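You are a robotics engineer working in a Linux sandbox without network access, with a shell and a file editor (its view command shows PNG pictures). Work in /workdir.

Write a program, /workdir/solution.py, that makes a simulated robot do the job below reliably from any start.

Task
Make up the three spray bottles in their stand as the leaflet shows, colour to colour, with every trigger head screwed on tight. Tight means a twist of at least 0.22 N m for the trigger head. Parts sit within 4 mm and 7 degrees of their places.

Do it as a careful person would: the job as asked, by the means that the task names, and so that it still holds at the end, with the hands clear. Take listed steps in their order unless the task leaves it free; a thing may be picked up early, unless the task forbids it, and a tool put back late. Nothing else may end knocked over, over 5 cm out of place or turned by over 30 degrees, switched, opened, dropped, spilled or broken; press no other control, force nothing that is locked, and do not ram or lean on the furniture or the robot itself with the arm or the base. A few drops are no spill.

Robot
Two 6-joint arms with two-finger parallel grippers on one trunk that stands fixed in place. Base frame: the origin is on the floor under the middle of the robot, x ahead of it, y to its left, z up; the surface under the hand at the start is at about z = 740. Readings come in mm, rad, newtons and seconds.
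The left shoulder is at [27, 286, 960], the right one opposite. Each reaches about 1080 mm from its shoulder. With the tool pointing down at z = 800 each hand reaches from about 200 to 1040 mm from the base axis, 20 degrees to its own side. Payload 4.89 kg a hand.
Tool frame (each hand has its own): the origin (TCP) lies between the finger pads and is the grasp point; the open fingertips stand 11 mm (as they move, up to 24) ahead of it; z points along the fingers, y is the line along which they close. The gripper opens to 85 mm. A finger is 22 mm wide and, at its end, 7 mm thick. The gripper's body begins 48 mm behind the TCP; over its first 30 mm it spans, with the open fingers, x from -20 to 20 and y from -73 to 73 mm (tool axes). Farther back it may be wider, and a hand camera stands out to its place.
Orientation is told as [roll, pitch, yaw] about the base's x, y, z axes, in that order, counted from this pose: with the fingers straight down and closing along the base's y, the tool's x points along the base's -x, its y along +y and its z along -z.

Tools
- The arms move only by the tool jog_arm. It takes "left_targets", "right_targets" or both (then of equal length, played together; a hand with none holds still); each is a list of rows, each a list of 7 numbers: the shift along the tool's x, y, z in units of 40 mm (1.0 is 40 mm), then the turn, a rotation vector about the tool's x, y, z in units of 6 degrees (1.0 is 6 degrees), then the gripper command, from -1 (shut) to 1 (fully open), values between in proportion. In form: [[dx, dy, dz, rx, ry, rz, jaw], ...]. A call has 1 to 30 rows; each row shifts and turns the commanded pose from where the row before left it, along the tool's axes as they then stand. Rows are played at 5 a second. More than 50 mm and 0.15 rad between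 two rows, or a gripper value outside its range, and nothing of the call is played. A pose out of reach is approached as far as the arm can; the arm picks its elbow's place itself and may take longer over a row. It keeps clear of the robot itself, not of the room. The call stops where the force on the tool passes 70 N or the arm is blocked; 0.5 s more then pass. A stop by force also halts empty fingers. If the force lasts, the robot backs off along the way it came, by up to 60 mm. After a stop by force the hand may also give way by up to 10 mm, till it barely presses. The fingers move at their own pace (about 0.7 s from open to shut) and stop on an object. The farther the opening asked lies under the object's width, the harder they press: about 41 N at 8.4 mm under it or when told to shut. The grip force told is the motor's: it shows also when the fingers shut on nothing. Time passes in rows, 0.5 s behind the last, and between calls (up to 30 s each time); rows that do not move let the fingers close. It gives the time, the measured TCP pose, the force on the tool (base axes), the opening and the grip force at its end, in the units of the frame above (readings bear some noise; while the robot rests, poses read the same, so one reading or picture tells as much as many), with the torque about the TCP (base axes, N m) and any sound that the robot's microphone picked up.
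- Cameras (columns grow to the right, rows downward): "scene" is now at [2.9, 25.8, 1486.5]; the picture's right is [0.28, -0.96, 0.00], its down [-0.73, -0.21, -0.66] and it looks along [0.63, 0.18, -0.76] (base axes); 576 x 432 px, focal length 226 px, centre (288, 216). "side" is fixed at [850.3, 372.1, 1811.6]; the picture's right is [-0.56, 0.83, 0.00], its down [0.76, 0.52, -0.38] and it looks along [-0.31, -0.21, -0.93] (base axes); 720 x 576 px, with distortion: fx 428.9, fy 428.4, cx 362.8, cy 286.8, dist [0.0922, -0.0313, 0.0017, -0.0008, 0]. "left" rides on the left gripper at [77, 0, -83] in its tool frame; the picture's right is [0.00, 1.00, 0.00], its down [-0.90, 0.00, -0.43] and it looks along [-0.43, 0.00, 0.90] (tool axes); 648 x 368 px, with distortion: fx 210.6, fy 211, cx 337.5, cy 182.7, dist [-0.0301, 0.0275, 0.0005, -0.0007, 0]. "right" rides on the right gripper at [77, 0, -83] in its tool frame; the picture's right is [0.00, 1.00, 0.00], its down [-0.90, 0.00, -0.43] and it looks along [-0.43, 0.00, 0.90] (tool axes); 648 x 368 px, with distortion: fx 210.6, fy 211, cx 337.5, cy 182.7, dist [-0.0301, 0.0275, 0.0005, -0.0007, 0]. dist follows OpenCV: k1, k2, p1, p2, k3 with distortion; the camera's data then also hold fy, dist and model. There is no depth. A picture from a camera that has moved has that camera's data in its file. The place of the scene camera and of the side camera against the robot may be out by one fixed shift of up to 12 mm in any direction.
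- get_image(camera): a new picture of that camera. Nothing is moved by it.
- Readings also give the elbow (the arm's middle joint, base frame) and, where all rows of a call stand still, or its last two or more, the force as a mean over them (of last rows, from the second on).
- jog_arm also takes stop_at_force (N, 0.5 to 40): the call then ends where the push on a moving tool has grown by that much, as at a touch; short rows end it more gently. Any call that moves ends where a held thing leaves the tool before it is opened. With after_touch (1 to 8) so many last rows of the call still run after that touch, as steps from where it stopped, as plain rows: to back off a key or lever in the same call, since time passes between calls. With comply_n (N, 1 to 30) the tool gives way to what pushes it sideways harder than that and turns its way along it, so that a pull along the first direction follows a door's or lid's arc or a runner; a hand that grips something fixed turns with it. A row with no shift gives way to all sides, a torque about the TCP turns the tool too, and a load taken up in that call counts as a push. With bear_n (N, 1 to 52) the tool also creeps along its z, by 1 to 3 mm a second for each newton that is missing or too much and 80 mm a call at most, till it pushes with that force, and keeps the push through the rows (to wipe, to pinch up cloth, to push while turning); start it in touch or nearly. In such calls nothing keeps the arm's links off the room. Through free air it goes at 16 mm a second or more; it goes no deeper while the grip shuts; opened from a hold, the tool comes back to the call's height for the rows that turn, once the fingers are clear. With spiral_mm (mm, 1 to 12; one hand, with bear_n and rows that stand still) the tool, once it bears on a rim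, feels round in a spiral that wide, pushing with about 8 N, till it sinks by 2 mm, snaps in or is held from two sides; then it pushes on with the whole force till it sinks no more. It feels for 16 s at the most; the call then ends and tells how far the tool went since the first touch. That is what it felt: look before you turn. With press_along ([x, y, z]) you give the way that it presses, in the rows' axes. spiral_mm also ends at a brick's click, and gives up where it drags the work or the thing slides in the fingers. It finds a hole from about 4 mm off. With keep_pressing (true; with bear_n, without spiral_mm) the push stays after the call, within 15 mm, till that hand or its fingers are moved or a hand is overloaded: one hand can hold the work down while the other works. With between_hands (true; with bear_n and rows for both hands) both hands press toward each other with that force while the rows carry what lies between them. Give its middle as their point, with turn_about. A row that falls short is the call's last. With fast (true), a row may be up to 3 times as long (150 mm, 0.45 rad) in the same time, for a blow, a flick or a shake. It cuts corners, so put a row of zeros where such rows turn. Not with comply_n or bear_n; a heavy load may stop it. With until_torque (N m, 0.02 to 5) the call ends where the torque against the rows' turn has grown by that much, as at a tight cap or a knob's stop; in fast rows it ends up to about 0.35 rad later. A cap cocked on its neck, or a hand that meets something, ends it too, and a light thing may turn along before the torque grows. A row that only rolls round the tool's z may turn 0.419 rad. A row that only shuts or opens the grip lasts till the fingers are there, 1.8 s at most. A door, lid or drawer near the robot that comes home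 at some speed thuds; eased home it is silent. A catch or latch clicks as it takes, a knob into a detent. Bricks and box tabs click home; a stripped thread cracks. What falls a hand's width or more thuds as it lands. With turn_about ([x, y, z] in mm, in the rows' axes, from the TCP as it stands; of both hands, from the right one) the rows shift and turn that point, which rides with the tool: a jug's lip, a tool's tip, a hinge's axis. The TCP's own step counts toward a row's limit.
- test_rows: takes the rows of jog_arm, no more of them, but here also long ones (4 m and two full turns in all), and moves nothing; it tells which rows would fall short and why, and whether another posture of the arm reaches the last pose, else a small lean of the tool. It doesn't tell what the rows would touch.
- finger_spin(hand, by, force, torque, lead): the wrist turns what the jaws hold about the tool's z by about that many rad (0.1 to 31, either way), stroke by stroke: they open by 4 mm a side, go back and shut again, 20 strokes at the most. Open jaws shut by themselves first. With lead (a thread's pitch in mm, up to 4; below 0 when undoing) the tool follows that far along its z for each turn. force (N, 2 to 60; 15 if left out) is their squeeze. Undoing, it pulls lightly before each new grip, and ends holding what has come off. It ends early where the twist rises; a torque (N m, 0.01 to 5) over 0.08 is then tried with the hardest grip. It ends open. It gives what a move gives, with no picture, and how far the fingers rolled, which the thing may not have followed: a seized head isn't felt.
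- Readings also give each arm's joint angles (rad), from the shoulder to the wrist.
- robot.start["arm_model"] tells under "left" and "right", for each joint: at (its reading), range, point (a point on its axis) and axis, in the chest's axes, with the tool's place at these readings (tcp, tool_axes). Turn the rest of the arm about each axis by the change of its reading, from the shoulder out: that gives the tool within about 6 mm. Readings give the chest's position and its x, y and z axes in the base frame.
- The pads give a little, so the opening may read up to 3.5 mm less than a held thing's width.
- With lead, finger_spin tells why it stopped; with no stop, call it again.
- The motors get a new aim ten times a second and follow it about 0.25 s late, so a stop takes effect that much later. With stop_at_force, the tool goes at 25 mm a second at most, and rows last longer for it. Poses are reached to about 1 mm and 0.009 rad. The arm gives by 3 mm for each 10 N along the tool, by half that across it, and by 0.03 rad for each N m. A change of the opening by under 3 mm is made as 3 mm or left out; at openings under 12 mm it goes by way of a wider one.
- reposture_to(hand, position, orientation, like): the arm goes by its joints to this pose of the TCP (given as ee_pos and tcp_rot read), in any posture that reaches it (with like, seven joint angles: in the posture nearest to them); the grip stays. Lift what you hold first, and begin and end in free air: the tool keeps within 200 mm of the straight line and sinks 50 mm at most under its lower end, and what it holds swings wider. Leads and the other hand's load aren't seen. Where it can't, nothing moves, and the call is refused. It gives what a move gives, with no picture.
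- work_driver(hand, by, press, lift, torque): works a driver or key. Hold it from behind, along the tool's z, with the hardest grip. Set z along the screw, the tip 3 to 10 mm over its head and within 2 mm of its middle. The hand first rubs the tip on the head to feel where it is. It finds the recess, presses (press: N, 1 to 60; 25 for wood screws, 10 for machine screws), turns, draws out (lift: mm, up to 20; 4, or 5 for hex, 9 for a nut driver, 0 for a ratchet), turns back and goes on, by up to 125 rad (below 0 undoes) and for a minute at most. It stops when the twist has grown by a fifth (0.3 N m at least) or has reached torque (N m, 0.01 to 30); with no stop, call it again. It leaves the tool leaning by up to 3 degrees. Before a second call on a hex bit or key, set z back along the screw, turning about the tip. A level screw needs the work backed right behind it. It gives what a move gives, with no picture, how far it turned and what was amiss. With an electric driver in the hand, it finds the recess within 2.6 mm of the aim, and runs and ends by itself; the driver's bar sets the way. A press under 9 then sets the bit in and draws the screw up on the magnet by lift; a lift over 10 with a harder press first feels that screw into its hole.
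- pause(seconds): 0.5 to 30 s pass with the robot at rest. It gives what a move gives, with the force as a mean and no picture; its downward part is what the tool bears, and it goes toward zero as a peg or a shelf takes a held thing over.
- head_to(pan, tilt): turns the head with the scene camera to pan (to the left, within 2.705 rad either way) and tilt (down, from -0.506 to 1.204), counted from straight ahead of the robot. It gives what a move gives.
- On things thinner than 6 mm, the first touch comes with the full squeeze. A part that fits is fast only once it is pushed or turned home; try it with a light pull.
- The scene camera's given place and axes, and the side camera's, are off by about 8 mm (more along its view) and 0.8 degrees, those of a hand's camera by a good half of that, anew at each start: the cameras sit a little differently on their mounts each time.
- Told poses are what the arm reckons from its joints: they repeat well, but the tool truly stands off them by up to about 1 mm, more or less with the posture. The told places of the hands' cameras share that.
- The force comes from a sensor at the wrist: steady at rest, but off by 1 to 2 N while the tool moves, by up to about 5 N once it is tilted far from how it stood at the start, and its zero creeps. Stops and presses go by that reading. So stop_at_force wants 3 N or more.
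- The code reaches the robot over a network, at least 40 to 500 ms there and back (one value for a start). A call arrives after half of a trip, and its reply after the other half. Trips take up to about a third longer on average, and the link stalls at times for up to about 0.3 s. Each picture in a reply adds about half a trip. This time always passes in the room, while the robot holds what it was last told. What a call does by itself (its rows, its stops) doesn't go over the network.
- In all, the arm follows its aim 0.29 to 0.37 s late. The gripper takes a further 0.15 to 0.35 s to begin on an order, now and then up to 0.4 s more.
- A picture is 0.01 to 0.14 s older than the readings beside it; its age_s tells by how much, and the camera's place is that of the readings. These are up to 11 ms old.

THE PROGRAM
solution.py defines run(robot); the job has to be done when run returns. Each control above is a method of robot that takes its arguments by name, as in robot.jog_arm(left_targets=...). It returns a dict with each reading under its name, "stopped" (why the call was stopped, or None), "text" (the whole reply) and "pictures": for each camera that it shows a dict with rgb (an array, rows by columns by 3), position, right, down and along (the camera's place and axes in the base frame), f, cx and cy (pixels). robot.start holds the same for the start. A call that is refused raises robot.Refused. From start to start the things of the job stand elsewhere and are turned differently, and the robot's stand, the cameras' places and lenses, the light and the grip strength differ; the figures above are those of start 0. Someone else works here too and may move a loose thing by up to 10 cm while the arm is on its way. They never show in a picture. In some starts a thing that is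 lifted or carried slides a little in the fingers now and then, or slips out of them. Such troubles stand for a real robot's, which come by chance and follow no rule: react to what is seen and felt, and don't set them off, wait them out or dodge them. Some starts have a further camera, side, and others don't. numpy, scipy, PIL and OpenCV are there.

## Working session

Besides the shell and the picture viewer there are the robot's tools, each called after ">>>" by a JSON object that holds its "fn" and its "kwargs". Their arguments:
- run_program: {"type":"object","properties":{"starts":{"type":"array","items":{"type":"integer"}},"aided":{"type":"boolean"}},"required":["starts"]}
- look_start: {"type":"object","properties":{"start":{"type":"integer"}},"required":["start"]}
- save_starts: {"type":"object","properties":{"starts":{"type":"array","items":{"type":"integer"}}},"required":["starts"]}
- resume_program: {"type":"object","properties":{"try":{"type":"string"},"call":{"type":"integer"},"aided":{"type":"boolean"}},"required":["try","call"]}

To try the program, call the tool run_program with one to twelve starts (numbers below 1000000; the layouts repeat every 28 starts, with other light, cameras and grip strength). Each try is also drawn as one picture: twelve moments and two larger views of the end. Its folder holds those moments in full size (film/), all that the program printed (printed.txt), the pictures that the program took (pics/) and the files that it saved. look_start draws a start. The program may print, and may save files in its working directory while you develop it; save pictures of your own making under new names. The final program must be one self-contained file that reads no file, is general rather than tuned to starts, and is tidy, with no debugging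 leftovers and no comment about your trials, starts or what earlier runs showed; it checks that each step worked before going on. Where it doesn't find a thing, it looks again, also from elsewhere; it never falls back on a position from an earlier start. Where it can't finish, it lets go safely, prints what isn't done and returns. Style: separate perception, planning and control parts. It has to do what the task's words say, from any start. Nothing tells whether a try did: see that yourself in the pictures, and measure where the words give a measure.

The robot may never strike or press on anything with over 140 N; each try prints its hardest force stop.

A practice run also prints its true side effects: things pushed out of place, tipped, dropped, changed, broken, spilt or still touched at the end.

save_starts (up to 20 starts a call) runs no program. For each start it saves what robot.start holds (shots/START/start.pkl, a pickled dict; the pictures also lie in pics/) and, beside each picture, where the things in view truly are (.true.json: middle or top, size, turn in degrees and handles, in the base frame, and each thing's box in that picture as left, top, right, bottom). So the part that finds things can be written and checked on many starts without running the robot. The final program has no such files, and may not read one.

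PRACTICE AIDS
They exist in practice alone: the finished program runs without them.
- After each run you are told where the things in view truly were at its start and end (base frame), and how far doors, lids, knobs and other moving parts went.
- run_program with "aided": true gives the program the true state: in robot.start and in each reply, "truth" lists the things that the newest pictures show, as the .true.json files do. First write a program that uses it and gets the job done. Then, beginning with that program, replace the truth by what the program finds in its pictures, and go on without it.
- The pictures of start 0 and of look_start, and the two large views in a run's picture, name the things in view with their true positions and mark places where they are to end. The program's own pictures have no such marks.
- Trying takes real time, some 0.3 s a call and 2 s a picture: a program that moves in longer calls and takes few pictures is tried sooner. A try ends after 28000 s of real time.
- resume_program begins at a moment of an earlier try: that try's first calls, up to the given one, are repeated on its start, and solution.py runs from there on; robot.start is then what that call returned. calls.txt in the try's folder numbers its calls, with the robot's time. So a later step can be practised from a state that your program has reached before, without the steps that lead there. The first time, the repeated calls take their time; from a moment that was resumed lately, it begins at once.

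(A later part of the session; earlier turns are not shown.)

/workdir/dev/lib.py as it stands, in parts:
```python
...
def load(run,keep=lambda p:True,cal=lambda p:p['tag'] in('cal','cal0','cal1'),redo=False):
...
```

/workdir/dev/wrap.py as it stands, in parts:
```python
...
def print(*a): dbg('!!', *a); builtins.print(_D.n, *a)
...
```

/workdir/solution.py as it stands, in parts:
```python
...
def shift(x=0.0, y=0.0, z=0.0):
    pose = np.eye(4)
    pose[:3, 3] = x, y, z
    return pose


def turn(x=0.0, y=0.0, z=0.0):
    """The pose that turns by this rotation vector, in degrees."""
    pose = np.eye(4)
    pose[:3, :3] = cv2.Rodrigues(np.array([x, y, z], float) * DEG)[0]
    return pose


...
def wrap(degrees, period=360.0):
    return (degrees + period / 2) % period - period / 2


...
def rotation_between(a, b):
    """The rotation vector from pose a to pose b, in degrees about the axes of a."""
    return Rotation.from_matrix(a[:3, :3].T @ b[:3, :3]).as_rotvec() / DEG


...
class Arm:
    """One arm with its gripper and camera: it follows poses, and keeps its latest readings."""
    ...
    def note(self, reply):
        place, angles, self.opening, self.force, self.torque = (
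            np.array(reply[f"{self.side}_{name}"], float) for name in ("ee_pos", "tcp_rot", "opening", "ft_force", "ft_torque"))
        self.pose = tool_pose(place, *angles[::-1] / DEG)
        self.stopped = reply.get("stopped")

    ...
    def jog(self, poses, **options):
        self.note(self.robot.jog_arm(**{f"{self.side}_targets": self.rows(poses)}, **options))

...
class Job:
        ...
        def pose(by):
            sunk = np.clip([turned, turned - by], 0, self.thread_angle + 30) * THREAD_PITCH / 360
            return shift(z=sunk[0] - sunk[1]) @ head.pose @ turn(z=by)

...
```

```bash
cd /workdir/runs; for s in 0 7 2 4 5 6; do echo == $s; grep -E "!!" 019_start$s/dbg.txt | cut -c1-150 | head -24; done
```

```text
== 0
449 713 !! green head: it doesn't turn back; trying again
471 740 !! green head: it doesn't turn back; trying again
622 992 !! green head: its thread doesn't bite; trying again
662 1069 !! green head: it has jammed on its thread; trying again
720 1222 !! green head: it has jammed on its thread; trying again
814 1450 !! SCREWED green head turned 751.0 next 744.3 True [586.9 111.9 941.3] y-95 t0 err [ 0.9 -1.1  1.3] (y-95 t0) [600.9 111.7 840.5] y91 t0 err 
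821 1456 !! red head: no room to take it; trying again
828 1463 !! red head: no room to take it; trying again
841 1480 !! blue head: it has been moved; trying again
898 1559 !! blue head: it doesn't turn back; trying again
920 1586 !! blue head: it doesn't turn back; trying again
942 1613 !! blue head: it doesn't turn back; trying again
1292 2018 !! blue head: it can't be made out on its neck; trying again
1299 2022 !! blue head: it isn't where it was; trying again
1483 2249 !! Giving up: the blue head is nowhere to be seen
1485 2254 !! Not done: red head, blue head
== 7
497 867 !! green head: it doesn't turn back; trying again
519 897 !! green head: it doesn't turn back; trying again
596 1064 !! SCREWED green head turned 755.5 next 748.6 False [466.5 -42.4 939.5] y-99 t0 err [ 0.5  0.6 -0.5] (y-99 t0) [481.2 -44.8 839.6] y91 t0 err
765 1406 !! SCREWED green head turned 930.4 next 923.7 False [497.6 -43.5 939.4] y94 t0 err [-0.4  0.5 -0.6] (y94 t0) [482.  -44.5 839.8] y91 t0 err [
933 1758 !! green head: its thread doesn't bite; trying again
974 1846 !! green head: it has jammed on its thread; trying again
1054 2073 !! SCREWED green head turned 757.1 next 749.3 True [498.  -47.1 939.8] y84 t0 err [-0.   0.9 -0.2] (y84 t0) [482.  -44.5 839.8] y91 t0 err [
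1105 2161 !! red head: it doesn't turn back; trying again
1253 2423 !! red head: its thread doesn't bite; trying again
1312 2556 !! SCREWED red head turned 658.4 next 651.1 False [487.1 168.5 939.4] y8 t0 err [-0.9  0.5 -0.6] (y7 t0) [484.5 183.  839.3] y90 t0 err [-1.
1471 2871 !! red head: its thread doesn't bite; trying again
1575 3040 !! SCREWED red head turned 751.7 next 744.8 False [486.3 200.3 939.1] y176 t0 err [-0.7  0.3 -0.9] (y176 t0) [484.5 183.8 840.3] y90 t0 err 
1645 3243 !! red head: the hand met something; trying again
1654 3251 !! red head: it isn't where it was; trying again
1843 3508 !! Giving up: the red head is nowhere to be seen
1845 3515 !! Not done: red head, blue head
== 2
289 483 !! collar: stopped on the way; trying again
495 857 !! green head: it doesn't turn back; trying again
517 885 !! green head: it doesn't turn back; trying again
665 1148 !! green head: its thread doesn't bite; trying again
723 1278 !! SCREWED green head turned 708.8 next 702.0 False [432.7 -63.2 939.3] y-53 t0 err [ 0.7  0.8 -0.7] (y-54 t0) [445.4 -53.7 840. ] y90 t0 err
890 1624 !! green head: its thread doesn't bite; trying again
940 1744 !! green head: it has jammed on its thread; trying again
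1087 2036 !! SCREWED green head turned 845.2 next 838.6 False [457.2 -43.8 939.9] y132 t0 err [ 0.2  0.2 -0.1] (y132 t0) [444.9 -53.2 839.8] y90 t0 er
1247 2349 !! green head: its thread doesn't bite; trying again
1306 2483 !! SCREWED green head turned 755.3 next 747.8 True [445.4 -69.6 939.4] y-1 t0 err [ 0.4  1.4 -0.6] (y-1 t0) [444.6 -53.6 840.6] y89 t0 err [
1320 2506 !! blue head: no way there; trying again
1373 2589 !! blue head: it doesn't turn back; trying again
1395 2617 !! blue head: it doesn't turn back; trying again
1460 2741 !! SCREWED blue head turned 753.7 next 746.9 True [432.8  61.6 939.5] y-91 t0 err [ 0.8  0.6 -0.5] (y-91 t0) [446.3  60.3 839.3] y88 t0 err 
1483 2781 !! red head: no way there; trying again
1513 2820 !! red head: no way there; trying again
1541 2858 !! red head: no way there; trying again
1570 2898 !! red head: it slipped out of the fingers; trying again
1605 2937 !! red head: no way there; trying again
1633 2974 !! red head: no way there; trying again
1661 3012 !! red head: no way there; trying again
1668 3022 !! Giving up: the heads could not all be fitted
1670 3026 !! Not done: red head
== 4
484 902 !! green head: it doesn't turn back; trying again
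506 935 !! green head: it doesn't turn back; trying again
528 968 !! green head: it doesn't turn back; trying again
550 1001 !! green head: it doesn't turn back; trying again
619 1141 !! SCREWED green head turned 751.8 next 745.1 False [581.2 -53.2 938. ] y-51 t0 err [ 0.2 -0.2 -2. ] (y-51 t0) [593.5 -44.1 838.7] y-42 t0 er
783 1507 !! green head: its thread doesn't bite; trying again
826 1606 !! green head: it has jammed on its thread; trying again
917 1834 !! SCREWED green head turned 762.5 next 755.7 False [578.5 -51.8 937.7] y-56 t0 err [ 0.5 -0.8 -2.3] (y-57 t0) [593.6 -43.7 838.8] y-42 t0 er
936 1868 !! green head: it doesn't turn back; trying again
938 1871 !! Giving up: the heads could not all be fitted
940 1877 !! Not done: red head, blue head, green head
== 5
223 325 !! collar: no way there; trying again
282 430 !! collar: it slipped out of the fingers; trying again
312 462 !! collar: it has been moved; trying again
547 854 !! green head: it doesn't turn back; trying again
569 883 !! green head: it doesn't turn back; trying again
601 951 !! green head: it doesn't turn back; trying again
969 1408 !! SCREWED green head turned 931.9 next 565.5 False [521.6 102.2 939.8] y82 t0 err [ 0.6  0.2 -0.2] (y82 t0) [505.7 105.6 839.2] y-88 t0 err 
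1142 1768 !! green head: its thread doesn't bite; trying again
1182 1853 !! green head: it has jammed on its thread; trying again
1340 2139 !! SCREWED green head turned 751.7 next 744.3 False [521.8 104.1 939.2] y89 t0 err [ 0.8  0.1 -0.8] (y89 t0) [506.3 106.3 838.9] y-88 t0 err
1517 2480 !! SCREWED green head turned 944.3 next 577.5 True [521.5 100.1 940. ] y75 t0 err [1.5 0.1 0. ] (y74 t0) [506.7 106.1 839.2] y-88 t0 err [1.
1584 2595 !! red head: it doesn't turn back; trying again
1606 2624 !! red head: it doesn't turn back; trying again
1628 2653 !! red head: it doesn't turn back; trying again
1903 3029 !! red head: its thread doesn't bite; trying again
1955 3127 !! red head: it has jammed on its thread; trying again
1975 3154 !! red head: it doesn't turn back; trying again
1997 3182 !! red head: it doesn't turn back; trying again
1999 3185 !! Giving up: the heads could not all be fitted
2001 3189 !! Not done: red head, blue head
== 6
433 671 !! tube: its seat isn't where it was; trying again
512 774 !! tube: its seat isn't where it was; trying again
628 955 !! green head: it doesn't turn back; trying again
650 981 !! green head: it doesn't turn back; trying again
672 1007 !! green head: it doesn't turn back; trying again
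694 1034 !! green head: it doesn't turn back; trying again
716 1060 !! green head: it doesn't turn back; trying again
738 1086 !! green head: it doesn't turn back; trying again
761 1113 !! green head: it doesn't turn back; trying again
763 1116 !! Giving up: the heads could not all be fitted
765 1120 !! Not done: red head, blue head, green head
```

```bash
cd /workdir/dev; cat > q1.py <<'E'
import pickle,sys,glob,numpy as np
np.set_printoptions(suppress=True, linewidth=200, precision=2)
L=pickle.load(open(glob.glob(f'/workdir/runs/{sys.argv[1]}*')[0]+'/log.pkl','rb')); C=[e for e in L[1:] if not isinstance(e[2],str)]
for n in map(int,sys.argv[2:]):
    name,kw,r=C[n-1]; print(n,name,{k:(np.array(v)[:3] if 'targets' in k else v) for k,v in kw.items()}); print('   ',r.get('stopped')); 
E
python q1.py 019_start0 449 471 898; cd ../runs; grep -h -B1 "turn back" 019_start*/dbg.txt | grep twist | cut -c1-120; awk '$1>=481 && $1<=625' 019_start0/dbg.txt | grep -E "twist|jog" | cut -c1-170 | head -40
```

```text
449 jog_arm {'left_targets': array([[ 0.01, -0.01, -0.04,  0.02, -0.05, -1.12, -0.67],
       [ 0.  , -0.  ,  0.  , -0.  , -0.  , -1.15, -0.67],
       [ 0.  , -0.  ,  0.  , -0.  , -0.  , -1.15, -0.67]]), 'until_torque': 0.8}
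    stopped in row 4 (left hand): the torque grew by the amount asked; the commanded pose is now the measured one
471 jog_arm {'left_targets': array([[ 0.01, -0.01, -0.07,  0.  , -0.01, -1.13, -0.67],
       [-0.  , -0.  ,  0.  , -0.  ,  0.  , -1.13, -0.67],
       [ 0.  ,  0.  ,  0.  , -0.  ,  0.  , -1.13, -0.67]]), 'until_torque': 0.8}
    stopped in row 3 (left hand): the torque grew by the amount asked; the commanded pose is now the measured one
898 jog_arm {'left_targets': array([[ 0.01, -0.01, -0.03, -0.03, -0.01, -1.35, -0.67],
       [-0.  ,  0.  ,  0.  , -0.  ,  0.  , -1.31, -0.67],
       [ 0.  ,  0.  ,  0.  , -0.  ,  0.  , -1.31, -0.67]]), 'until_torque': 0.8}
    stopped in row 4 (left hand): the torque grew by the amount asked; the commanded pose is now the measured one
449 713   twist 48.2 by 10.4 turned 0.0 Tz -0.160 F [0.4 0.4 0. ] dz 2.3 o 28.3
471 740   twist 40.5 by 2.6 turned 0.0 Tz 0.000 F [0.8 0.  0. ] dz 0.2 o 28.3
898 1559   twist 109.9 by 9.7 turned 0.0 Tz -0.180 F [0.7 0.  0.5] dz 1.6 o 28.3
920 1586   twist 102.8 by 2.3 turned 0.0 Tz -0.040 F [-0.5  0.   0.6] dz 0.3 o 28.3
942 1613   twist 102.5 by 2.7 turned 0.0 Tz 0.000 F [ 0.4 -0.6  0.5] dz 0.3 o 28.3
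495 857   twist 48.9 by 10.5 turned 0.0 Tz -0.120 F [ 0.3  0.2 -0.1] dz 2.0 o 28.3
517 885   twist 41.1 by 3.6 turned 0.0 Tz -0.010 F [0.5 0.6 0. ] dz 0.4 o 28.3
1373 2589   twist 94.8 by 10.8 turned 0.0 Tz -0.180 F [-0.2  0.8 -1.1] dz 1.3 o 28.3
1395 2617   twist 86.8 by 3.2 turned 0.0 Tz -0.010 F [ 0.   0.6 -0.6] dz 0.9 o 28.3
484 902   twist 47.9 by 5.9 turned 0.0 Tz -0.190 F [-0.8  0.6 -0.8] dz 1.0 o 28.4
506 935   twist 44.3 by 2.2 turned 0.0 Tz -0.230 F [ 0.1  0.7 -0.2] dz 0.1 o 28.4
528 968   twist 44.4 by 1.9 turned 0.0 Tz -0.060 F [-0.1  0.4 -0.5] dz -0.3 o 28.4
550 1001   twist 43.9 by 2.3 turned 0.0 Tz -0.040 F [-0.5 -0.3 -0.8] dz 0.2 o 28.1
936 1868   twist 30.0 by 5.2 turned 757.3 Tz -0.010 F [ 0.4  0.8 -1.1] dz -0.2 o 28.1
547 854   twist 47.1 by 12.1 turned 0.0 Tz -0.200 F [0.4 0.5 0.3] dz 1.7 o 28.9
569 883   twist 167.9 by 3.7 turned 0.0 Tz 0.010 F [ 0.2 -0.1  0.2] dz 0.9 o 28.5
601 951   twist 52.9 by 5.3 turned 0.0 Tz -0.030 F [0.4 0.7 1.4] dz 0.1 o 28.1
1584 2595   twist 47.2 by 10.2 turned 0.0 Tz -0.230 F [0.3 0.2 0.5] dz 1.9 o 28.9
1606 2624   twist 178.8 by 2.8 turned 0.0 Tz -0.250 F [0.9 0.  0.4] dz 0.7 o 28.9
1628 2653   twist 179.5 by 2.9 turned 0.0 Tz 0.000 F [ 1.1 -0.3  0.6] dz 0.3 o 28.5
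1975 3154   twist 180.2 by 8.4 turned 219.4 Tz 0.020 F [0.6 0.  0.7] dz 0.8 o 28.5
1997 3182   twist 172.6 by 5.6 turned 213.8 Tz 0.000 F [0.6 0.5 0.9] dz 0.6 o 28.5
628 955   twist 50.3 by 10.2 turned 0.0 Tz -0.110 F [-0.1  0.3 -1.1] dz 2.0 o 28.4
650 981   twist 42.0 by 2.7 turned 0.0 Tz -0.090 F [-0.3 -0.5 -0.1] dz -0.6 o 28.4
672 1007   twist 41.4 by 1.9 turned 0.0 Tz -0.060 F [-0.2 -0.2 -0.6] dz 0.1 o 28.4
694 1034   twist 41.3 by 2.4 turned 0.0 Tz -0.030 F [-1.1 -0.3 -0.2] dz -1.2 o 28.4
716 1060   twist 40.6 by 2.7 turned 0.0 Tz -0.140 F [-0.4 -0.3 -0.4] dz 0.2 o 28.4
738 1086   twist 40.3 by 2.4 turned 0.0 Tz -0.080 F [ 0.4 -0.1 -0.8] dz 0.1 o 28.4
761 1113   twist 172.1 by 2.6 turned 0.0 Tz -0.080 F [-0.1 -0.1 -0.3] dz -0.3 o 28.4
497 867   twist 47.6 by 12.2 turned 0.0 Tz -0.250 F [-1.2  0.4 -0.5] dz 1.7 o 29.2
519 897   twist 152.7 by 3.6 turned 0.0 Tz 0.000 F [-0.2 -0.1  0.1] dz 0.0 o 28.5
1105 2161   twist 27.5 by 10.5 turned 0.0 Tz -0.120 F [ 0.5  0.4 -1.4] dz 2.6 o 28.5
493 771   twist 170.1 by 169.8 turned 0.0 Tz 0.000 F [ 0.6  0.  -0.4] dz 2.1 o 28.1
498 790   twist 179.8 by 180.0 turned 0.0 Tz -0.010 F [ 0.6  0.8 -0.6] dz 2.3 o 28.1
503 806   twist 47.2 by 47.1 turned 0.0 Tz -0.020 F [ 0.3  0.4 -0.5] dz 2.4 o 28.1
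504 807   jog l 2 {'stop_at_force': 4} [600.1, 115.0, 973.2] yaw 18.6 F [0.4, 0.3, 0.6] Tz 0.01 o 28.1 stopped in row 2 (left hand): the force on the tool changed  
505 813   twist -204.1 by -204.3 turned 204.3 Tz 0.010 F [ 2.3 -0.6  6.2] dz 1.9 o 28.1
510 832   twist -180.2 by -180.4 turned 384.7 Tz 0.020 F [ 3.5 -1.6  3.7] dz 1.0 o 28.1
515 852   twist -179.5 by -179.7 turned 564.4 Tz 0.020 F [ 4.1 -1.1  0.9] dz 0.2 o 28.1
520 871   twist -150.6 by -150.5 turned 714.9 Tz 0.010 F [ 3.5 -1.1  1.5] dz 0.3 o 28.1
521 872   twist -2.5 by -2.7 turned 717.7 Tz 0.010 F [ 5.7 -1.1  0.7] dz 0.6 o 28.1
522 873   twist -2.5 by -2.5 turned 720.1 Tz 0.000 F [ 5.4 -1.8  3.2] dz 0.4 o 28.1
523 874   twist -2.5 by -2.2 turned 722.4 Tz 0.020 F [ 6.3 -3.   3. ] dz 0.3 o 28.1
524 875   twist -2.5 by -2.9 turned 725.3 Tz 0.010 F [ 5.5 -2.8  5.5] dz 0.2 o 28.1
525 876   twist -2.5 by -2.3 turned 727.6 Tz 0.020 F [ 6.1 -3.5  5.2] dz 0.4 o 28.1
526 877   twist -2.5 by -2.4 turned 730.0 Tz 0.010 F [ 6.3 -3.2  5. ] dz 0.5 o 28.1
527 878   twist -2.5 by -2.8 turned 732.8 Tz 0.020 F [ 4.6 -4.1  7.1] dz 0.4 o 28.1
528 879   twist -2.5 by -2.3 turned 735.1 Tz 0.030 F [ 4.6 -4.8  7.8] dz 0.6 o 28.1
529 880   twist -2.5 by -2.5 turned 737.7 Tz 0.020 F [ 4.  -4.9  9.7] dz 0.6 o 28.1
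534 895   twist -2.5 by -2.6 turned 740.3 Tz 0.020 F [0.4 0.3 0.6] dz -0.4 o 28.1
535 896   twist -2.5 by -2.2 turned 742.5 Tz 0.030 F [ 0.7 -0.1  0.3] dz -0.0 o 28.1
536 897   twist -2.5 by -2.6 turned 745.1 Tz 0.010 F [1.8 0.4 0.2] dz 0.0 o 28.1
537 898   twist -2.5 by -2.6 turned 747.7 Tz 0.020 F [ 1.7 -0.5  0.1] dz -0.3 o 28.1
538 899   twist -2.5 by -2.7 turned 750.4 Tz 0.020 F [2.  0.  0.2] dz 0.5 o 28.1
539 900   twist -2.5 by -2.3 turned 752.7 Tz 0.030 F [ 2.5 -0.7 -0.2] dz 0.1 o 28.1
540 901   twist -2.5 by -2.5 turned 755.2 Tz 0.030 F [ 3.  -1.  -0.2] dz 0.1 o 28.1
541 902   twist -2.5 by -2.3 turned 757.6 Tz 0.030 F [ 3.2 -0.8  0.4] dz -0.1 o 28.1
542 903   twist -2.5 by -2.6 turned 760.2 Tz 0.040 F [ 3.3 -1.7  0. ] dz -0.1 o 28.1
543 904   twist -2.5 by -2.7 turned 762.9 Tz 0.030 F [ 2.8 -1.4  0.2] dz 0.2 o 28.1
544 905   twist -2.5 by -2.3 turned 765.1 Tz 0.050 F [ 2.  -2.  -0.1] dz 0.2 o 28.1
545 906   twist -2.5 by -2.6 turned 767.8 Tz 0.000 F [ 1.5 -1.1  0. ] dz -0.5 o 28.1
546 907   twist -2.5 by -2.5 turned 770.2 Tz 0.030 F [ 1.6 -1.3 -0.4] dz -0.4 o 28.1
547 908   twist -2.5 by -2.4 turned 772.7 Tz 0.030 F [ 2.  -1.6 -0.2] dz 0.4 o 28.1
548 909   twist -2.5 by -2.6 turned 775.3 Tz 0.020 F [ 1.2 -1.3 -0.5] dz 0.4 o 28.1
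549 910   twist -2.5 by -2.3 turned 777.6 Tz 0.020 F [ 1.5 -0.7 -0.2] dz -0.5 o 28.1
550 911   twist -2.5 by -2.5 turned 780.2 Tz 0.020 F [ 2.3  0.3 -0.2] dz 0.3 o 28.1
551 912   twist -2.5 by -2.6 turned 782.8 Tz 0.030 F [ 1.7  0.1 -0.5] dz 0.3 o 28.1
552 913   twist -2.5 by -2.3 turned 785.1 Tz 0.020 F [ 2.5  0.8 -0.1] dz -0.1 o 28.1
553 914   twist -2.5 by -2.5 turned 787.6 Tz 0.020 F [2.3 0.8 0.6] dz -0.3 o 28.1
554 914   twist -2.5 by -2.6 turned 790.2 Tz 0.030 F [2.8 0.8 0.3] dz -0.3 o 28.1
555 916   twist -2.5 by -2.6 turned 792.8 Tz 0.030 F [ 3.1  0.7 -0.4] dz 0.3 o 28.1
556 917   twist -2.5 by -2.4 turned 795.2 Tz 0.030 F [3.  0.7 0.1] dz 0.2 o 28.1
```

```bash
cd /workdir/runs; sed -n '425,452p' 019_start0/calls.txt | cut -c1-150; head -5 019_start0/calls.txt | cut -c1-200; cat 019_start0/printed.txt | tail -30 | cut -c1-250; ls 019_start0
```

```text
425 681.4 s jog_arm
426 686.2 s jog_arm
427 687.8 s jog_arm
428 688.9 s jog_arm
429 689.1 s get_image
430 689.4 s test_rows
431 690.6 s jog_arm
432 692.1 s jog_arm
433 692.3 s get_image
434 693.3 s jog_arm
435 693.5 s get_image
436 694.7 s jog_arm
437 694.8 s get_image
438 696.1 s test_rows
439 697.4 s jog_arm
440 699.0 s jog_arm
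441 699.1 s get_image
442 700.2 s jog_arm
443 705.2 s jog_arm
444 705.3 s get_image
445 706.4 s jog_arm
446 710.0 s jog_arm
447 710.1 s get_image
448 711.9 s jog_arm
449 713.2 s jog_arm
450 714.6 s jog_arm
451 715.7 s jog_arm
452 716.0 s test_rows
1 1.6 s jog_arm
2 2.6 s jog_arm
3 6.3 s jog_arm
4 7.7 s jog_arm
5 7.8 s get_image
449 green head: it doesn't turn back; trying again
471 green head: it doesn't turn back; trying again
622 green head: its thread doesn't bite; trying again
662 green head: it has jammed on its thread; trying again
720 green head: it has jammed on its thread; trying again
814 SCREWED green head turned 751.0 next 744.3 True [586.9 111.9 941.3] y-95 t0 err [ 0.9 -1.1  1.3] (y-95 t0) [600.9 111.7 840.5] y91 t0 err [-2.1 -0.3  1.5] (y90 t0)
821 red head: no room to take it; trying again
828 red head: no room to take it; trying again
841 blue head: it has been moved; trying again
898 blue head: it doesn't turn back; trying again
920 blue head: it doesn't turn back; trying again
942 blue head: it doesn't turn back; trying again
1292 blue head: it can't be made out on its neck; trying again
1299 blue head: it isn't where it was; trying again
1483 Giving up: the blue head is nowhere to be seen
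1485 Not done: red head, blue head
calls 1485 robot s 2254 real s 3017
calls.txt
dbg.txt
film
film.png
log.pkl
pics
printed.txt
solution.py
```

```bash
cd /workdir/dev; cat > exph.py <<'E'

import pickle, glob
np.set_printoptions(suppress=True, precision=2)
class X:
    def __init__(s, robot, run):
        now = robot.start; s.robot = robot
        s.side = 'left' if now['left_grasp_force'] > 10 else 'right'
        robot.start = pickle.load(open(glob.glob(f'/workdir/runs/{run}*/log.pkl')[0], 'rb'))[0][2]
        s.arm = Arm(robot, s.side); s.arm.note(now); s.arm.asked = 14; s.arm.idle_torque = s.arm.torque
        s.p0 = s.arm.pose.copy(); s.a = 0; s.z = 0
    def tr(s):
        T = s.robot.get_image(camera=s.side)['truth']; xy = s.p0[:2, 3]
        g = lambda k: min((t for t in T if k in t['name']), key=lambda t: np.linalg.norm(t['centre'][:2] - xy))
        h, b = g('trigger head'), g('refill'); st = g('stand')
        return 'H z%.0f y%.0f t%d B %s y%.0f t%d S y%.0f' % (h['centre'][2], h['yaw'], h['tilt'], np.array(b['centre']), b['yaw'], b['tilt'], st['yaw'])
    def at(s, a, z): return shift(z=z) @ s.p0 @ turn(z=-a)
    def go(s, a, z, step=8, pic=True, **o):
        n = int(abs(a - s.a) / step) + 1
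        s.arm.jog([s.at(s.a + (a - s.a) * (k + 1) / n, s.z + (z - s.z) * (k + 1) / n) for k in range(n)], **o)
        arm = s.arm; s.a = a + wrap(-rotation_between(s.p0, arm.pose)[2] - a); s.z = z
        print('a %.1f z %.1f Tz %.2f F %s o %.1f %s %s' % (s.a, arm.pose[2, 3] - s.p0[2, 3], arm.twisting, arm.force, arm.opening, (arm.stopped or '')[30:60], s.tr() if pic else ''))
E
cat > e1.py <<'E'
def run(robot):
    x = X(robot, '019_start0'); print(x.tr())
    for a in range(2, 60, 2):
        x.go(a, 0, pic=a % 4 == 0)
        if x.arm.twisting < -0.7: break
    a = x.a
    for z in (2, 4, 6, 9, 12): x.go(a, z)
E
cat p[1-5]_*.py exph.py e1.py > ../solution.py
```

```text
(no output)
```

>>> {"fn": "resume_program", "kwargs": {"try": "019_start0", "call": 448, "aided": true}}

```text
start 0: the program ran to its end; ended at 725 s after 20 calls; force stops 0; side effects: spray head2 is still touched; picture: runs/020_start0/film.png
truly, at the start (base frame, mm): bottle stand middle [604.0, 227.0, 763.0], turned -91.0 degrees; washroom refill bottle middle [535.0, 555.0, 834.0], turned -90.0 degrees; warning collar middle [428.0, 620.0, 751.0], turned 154.0 degrees; dip tube middle [475.0, -194.0, 835.0], turned -90.0 degrees; glass refill bottle middle [796.0, 571.0, 826.0], turned 160.0 degrees; warning collar middle [369.0, 234.0, 745.0], turned -174.0 degrees; dip tube middle [571.0, -194.0, 835.0], turned -90.0 degrees; counter refill bottle middle [446.0, 251.0, 826.0], turned 86.0 degrees; warning collar middle [355.0, 353.0, 745.0], turned 157.0 degrees; dip tube middle [666.0, -195.0, 835.0], turned -90.0 degrees; trigger head middle [646.0, -136.0, 765.0], turned -99.0 degrees; trigger head middle [439.0, 121.0, 757.0], turned 55.0 degrees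; trigger head middle [541.0, -97.0, 782.0], turned 125.0 degrees; cistern block box middle [660.0, -285.0, 781.0], turned -86.0 degrees; spray leaflet middle [849.0, 214.0, 873.0], turned -92.0 degrees; cistern block box middle [750.0, -280.0, 781.0], turned -96.0 degrees
truly, at the end (base frame, mm): bottle stand middle [604.0, 227.0, 763.0], turned -91.0 degrees; washroom refill bottle middle [606.0, 342.0, 839.0], turned -91.0 degrees; warning collar middle [606.0, 342.0, 899.0], turned 115.0 degrees; dip tube middle [602.0, 113.0, 854.0], turned -51.0 degrees; glass refill bottle middle [605.0, 227.0, 839.0], turned 89.0 degrees; warning collar middle [602.0, 113.0, 900.0], turned 163.0 degrees; dip tube middle [604.0, 226.0, 854.0], turned -61.0 degrees; counter refill bottle middle [602.0, 112.0, 839.0], turned 93.0 degrees; warning collar middle [605.0, 226.0, 899.0], turned 128.0 degrees; dip tube middle [605.0, 341.0, 854.0], turned -32.0 degrees; trigger head middle [646.0, -136.0, 765.0], turned -99.0 degrees; trigger head middle [439.0, 121.0, 757.0], turned 55.0 degrees; trigger head middle [586.0, 118.0, 957.0], turned -110.0 degrees; spray leaflet middle [849.0, 214.0, 873.0], turned -92.0 degrees; trigger board middle [571.0, -134.0, 764.0], turned -90.0 degrees; cistern block box middle [660.0, -285.0, 781.0], turned -86.0 degrees
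truly, parts that move: yellow display tray left front ear turns from 90 (shut) to 0 (open) degrees: 0 at the start, 0 to 0 on the way, 0 at the end; yellow display tray left inner wall turns from 90 (shut) to 0 (open) degrees: 0 at the start, 0 to 0 on the way, 0 at the end
H z946 y-119 t0 B [601. 113. 839.] y88 t0 S y-91
a 1.9 z 0.0 Tz 0.00 F [0.1 0.2 0.1] o 28.1  
a 4.0 z 0.0 Tz -0.01 F [0.9 0.4 0.1] o 28.1  H z946 y-115 t0 B [601. 113. 839.] y92 t0 S y-91
a 5.7 z 0.1 Tz -0.04 F [0.5 0.2 0.2] o 28.1  
a 7.9 z 0.1 Tz -0.04 F [1.8 0.5 0. ] o 28.1  H z946 y-111 t0 B [602. 113. 839.] y94 t0 S y-91
a 9.1 z 0.1 Tz -0.50 F [1.3 0.9 0. ] o 28.1  
a 10.8 z 0.1 Tz -1.40 F [2.1 0.7 0.3] o 28.3  H z946 y-110 t0 B [602. 113. 839.] y95 t0 S y-91
a 12.9 z 1.7 Tz 0.01 F [ 0.8  0.4 -0.3] o 28.3  H z948 y-107 t0 B [602. 112. 839.] y93 t0 S y-91
a 11.2 z 3.9 Tz -0.02 F [ 0.4  0.1 -0.7] o 28.3  H z950 y-109 t1 B [602. 112. 839.] y93 t0 S y-91
a 10.7 z 6.0 Tz -0.02 F [ 0.4 -0.4 -1.2] o 28.3  H z952 y-110 t0 B [602. 112. 839.] y93 t0 S y-91
a 10.7 z 9.5 Tz -0.01 F [ 0.7  0.3 -1.3] o 28.3  H z955 y-110 t1 B [602. 112. 839.] y93 t0 S y-91
a 10.7 z 11.5 Tz -0.01 F [ 0.7  0.4 -1. ] o 28.3  H z957 y-110 t1 B [602. 112. 839.] y93 t0 S y-91
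```

```bash
cd /workdir/dev; cat > e1.py <<'E'
def run(robot):
    x = X(robot, '019_start0'); print(x.tr())
    def to_torque(T):
        while x.arm.twisting > -T and x.a < 30: x.go(x.a + (2 if x.arm.twisting > -0.03 else 0.7), 0, pic=False)
    def lift():
        a = x.a
        for z in (2, 5, 9): x.go(a, z)
    def down():
        x.go(0, x.z); x.go(0, 0)
    print('--lift only'); lift(); down()
    print('--0.15'); to_torque(0.15); lift(); down()
    print('--0.5 and back'); to_torque(0.5); x.go(3, 0); lift(); down()
    print('--0.4'); to_torque(0.4); lift(); down()
E
cat p[1-5]_*.py exph.py e1.py > ../solution.py
```

```text
(no output)
```

>>> {"fn": "resume_program", "kwargs": {"try": "019_start0", "call": 448, "aided": true}}

```text
start 0: the program ran to its end; ended at 750 s after 56 calls; force stops 0; side effects: spray head2 is still touched; picture: runs/021_start0/film.png
truly, at the start (base frame, mm): bottle stand middle [604.0, 227.0, 763.0], turned -91.0 degrees; washroom refill bottle middle [535.0, 555.0, 834.0], turned -90.0 degrees; warning collar middle [428.0, 620.0, 751.0], turned 154.0 degrees; dip tube middle [475.0, -194.0, 835.0], turned -90.0 degrees; glass refill bottle middle [796.0, 571.0, 826.0], turned 160.0 degrees; warning collar middle [369.0, 234.0, 745.0], turned -174.0 degrees; dip tube middle [571.0, -194.0, 835.0], turned -90.0 degrees; counter refill bottle middle [446.0, 251.0, 826.0], turned 86.0 degrees; warning collar middle [355.0, 353.0, 745.0], turned 157.0 degrees; dip tube middle [666.0, -195.0, 835.0], turned -90.0 degrees; trigger head middle [646.0, -136.0, 765.0], turned -99.0 degrees; trigger head middle [439.0, 121.0, 757.0], turned 55.0 degrees; trigger head middle [541.0, -97.0, 782.0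], turned 125.0 degrees; cistern block box middle [660.0, -285.0, 781.0], turned -86.0 degrees; spray leaflet middle [849.0, 214.0, 873.0], turned -92.0 degrees; cistern block box middle [750.0, -280.0, 781.0], turned -96.0 degrees
truly, at the end (base frame, mm): bottle stand middle [604.0, 227.0, 763.0], turned -91.0 degrees; washroom refill bottle middle [606.0, 342.0, 839.0], turned -91.0 degrees; warning collar middle [606.0, 342.0, 899.0], turned 115.0 degrees; glass refill bottle middle [605.0, 227.0, 839.0], turned 89.0 degrees; warning collar middle [602.0, 112.0, 900.0], turned 143.0 degrees; dip tube middle [604.0, 226.0, 854.0], turned -61.0 degrees; counter refill bottle middle [601.0, 112.0, 839.0], turned 91.0 degrees; warning collar middle [605.0, 226.0, 899.0], turned 128.0 degrees; dip tube middle [605.0, 341.0, 854.0], turned -32.0 degrees; trigger head middle [646.0, -136.0, 765.0], turned -99.0 degrees; trigger head middle [439.0, 121.0, 757.0], turned 55.0 degrees; trigger head middle [587.0, 121.0, 946.0], turned -120.0 degrees; spray leaflet middle [849.0, 214.0, 873.0], turned -92.0 degrees; trigger board middle [571.0, -134.0, 764.0], turned -90.0 degrees; cistern block box middle [660.0, -285.0, 781.0], turned -86.0 degrees
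113. 845.] y88 t0 S y-91
a 0.0 z 9.2 Tz -0.01 F [ 0.6  0.  -1.6] o 28.1  H z955 y-119 t0 B [602. 112. 848.] y88 t0 S y-91
a 0.0 z 8.8 Tz 0.00 F [ 0.7 -0.3 -1.3] o 28.1  H z955 y-119 t0 B [602. 113. 848.] y88 t0 S y-91
a 0.0 z -0.2 Tz 0.01 F [0.6 0.5 0.4] o 28.1  H z946 y-119 t0 B [601. 113. 839.] y88 t0 S y-91
--0.15
a 1.8 z 0.3 Tz 0.00 F [ 0.3  0.1 -0.9] o 28.1  
a 4.0 z -0.2 Tz -0.01 F [1. 0. 0.] o 28.1  
a 5.9 z -0.1 Tz -0.05 F [ 0.7  0.5 -0.3] o 28.1  
a 6.4 z 0.3 Tz -0.05 F [ 0.  -0.5 -1. ] o 28.1  
a 7.3 z 0.1 Tz -0.03 F [ 0.1  0.1 -0.4] o 28.1  
a 7.9 z 0.1 Tz -0.04 F [ 0.8  0.1 -0.8] o 28.1  
a 8.3 z 0.0 Tz -0.14 F [ 1.5  0.8 -0.6] o 28.1  
a 8.8 z 0.0 Tz -0.31 F [ 2.7  1.1 -0.5] o 28.1  
a 9.3 z 2.2 Tz 0.02 F [ 0.1  0.3 -0.4] o 28.1  H z948 y-110 t0 B [602. 113. 839.] y93 t0 S y-91
a 8.8 z 5.3 Tz 0.01 F [ 0.6  0.4 -1.1] o 28.1  H z951 y-110 t0 B [602. 113. 839.] y93 t0 S y-91
a 8.9 z 8.0 Tz 0.00 F [ 0.9  0.1 -0.6] o 28.1  H z954 y-110 t0 B [602. 113. 839.] y93 t0 S y-91
a 0.0 z 9.1 Tz -0.02 F [ 0.4  0.3 -0.7] o 28.1  H z955 y-119 t0 B [602. 113. 839.] y93 t0 S y-91
a 0.0 z 0.0 Tz 0.02 F [ 1.   0.4 -0.5] o 28.1  H z946 y-119 t0 B [601. 112. 839.] y91 t0 S y-91
--0.5 and back
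a 1.7 z 0.0 Tz 0.00 F [ 0.6 -0.2  0.2] o 28.1  
a 3.4 z 0.0 Tz -0.27 F [0.4 0.6 0.3] o 28.1  
a 3.9 z -0.1 Tz -0.57 F [1.5 0.8 0.2] o 28.1  
a 3.8 z -0.2 Tz -0.39 F [0.8 0.5 0.2] o 28.1  H z946 y-116 t0 B [602. 113. 839.] y95 t0 S y-91
a 4.4 z 3.5 Tz 0.00 F [ 1.2  0.5 -0.6] o 28.1  H z949 y-115 t0 B [602. 113. 839.] y94 t0 S y-91
a 3.2 z 4.2 Tz 0.00 F [ 0.5  0.3 -0.3] o 28.1  H z950 y-116 t0 B [602. 113. 839.] y94 t0 S y-91
a 3.6 z 9.3 Tz 0.00 F [ 0.6  0.3 -0.7] o 28.1  H z955 y-116 t0 B [602. 113. 839.] y94 t0 S y-91
a 0.2 z 8.4 Tz 0.00 F [ 1.   0.3 -0.5] o 28.1  H z954 y-119 t0 B [602. 113. 839.] y94 t0 S y-91
a 0.1 z -0.1 Tz -0.01 F [0.2 0.5 0.3] o 28.1  H z946 y-119 t0 B [602. 113. 839.] y93 t0 S y-91
--0.4
a 1.5 z -0.1 Tz -0.19 F [0.4 0.6 0.4] o 28.1  
a 2.2 z -0.1 Tz -0.49 F [0.8 0.4 0.3] o 28.1  
a 3.4 z 2.2 Tz -0.01 F [ 0.8  0.4 -0.8] o 28.1  H z948 y-116 t0 B [602. 113. 839.] y94 t0 S y-91
a 1.3 z 5.3 Tz -0.01 F [ 0.7  0.1 -0.4] o 28.1  H z951 y-118 t1 B [602. 113. 839.] y94 t0 S y-91
a 2.3 z 9.3 Tz -0.01 F [ 0.5  0.2 -1.1] o 28.1  H z955 y-117 t0 B [602. 113. 839.] y94 t0 S y-91
a 0.2 z 9.0 Tz -0.01 F [ 0.   0.  -0.7] o 28.1  H z955 y-119 t0 B [602. 113. 839.] y94 t0 S y-91
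a -0.3 z -0.1 Tz 0.00 F [0.7 0.2 1.5] o 28.1  H z946 y-120 t0 B [601. 112. 839.] y91 t0 S y-91
```

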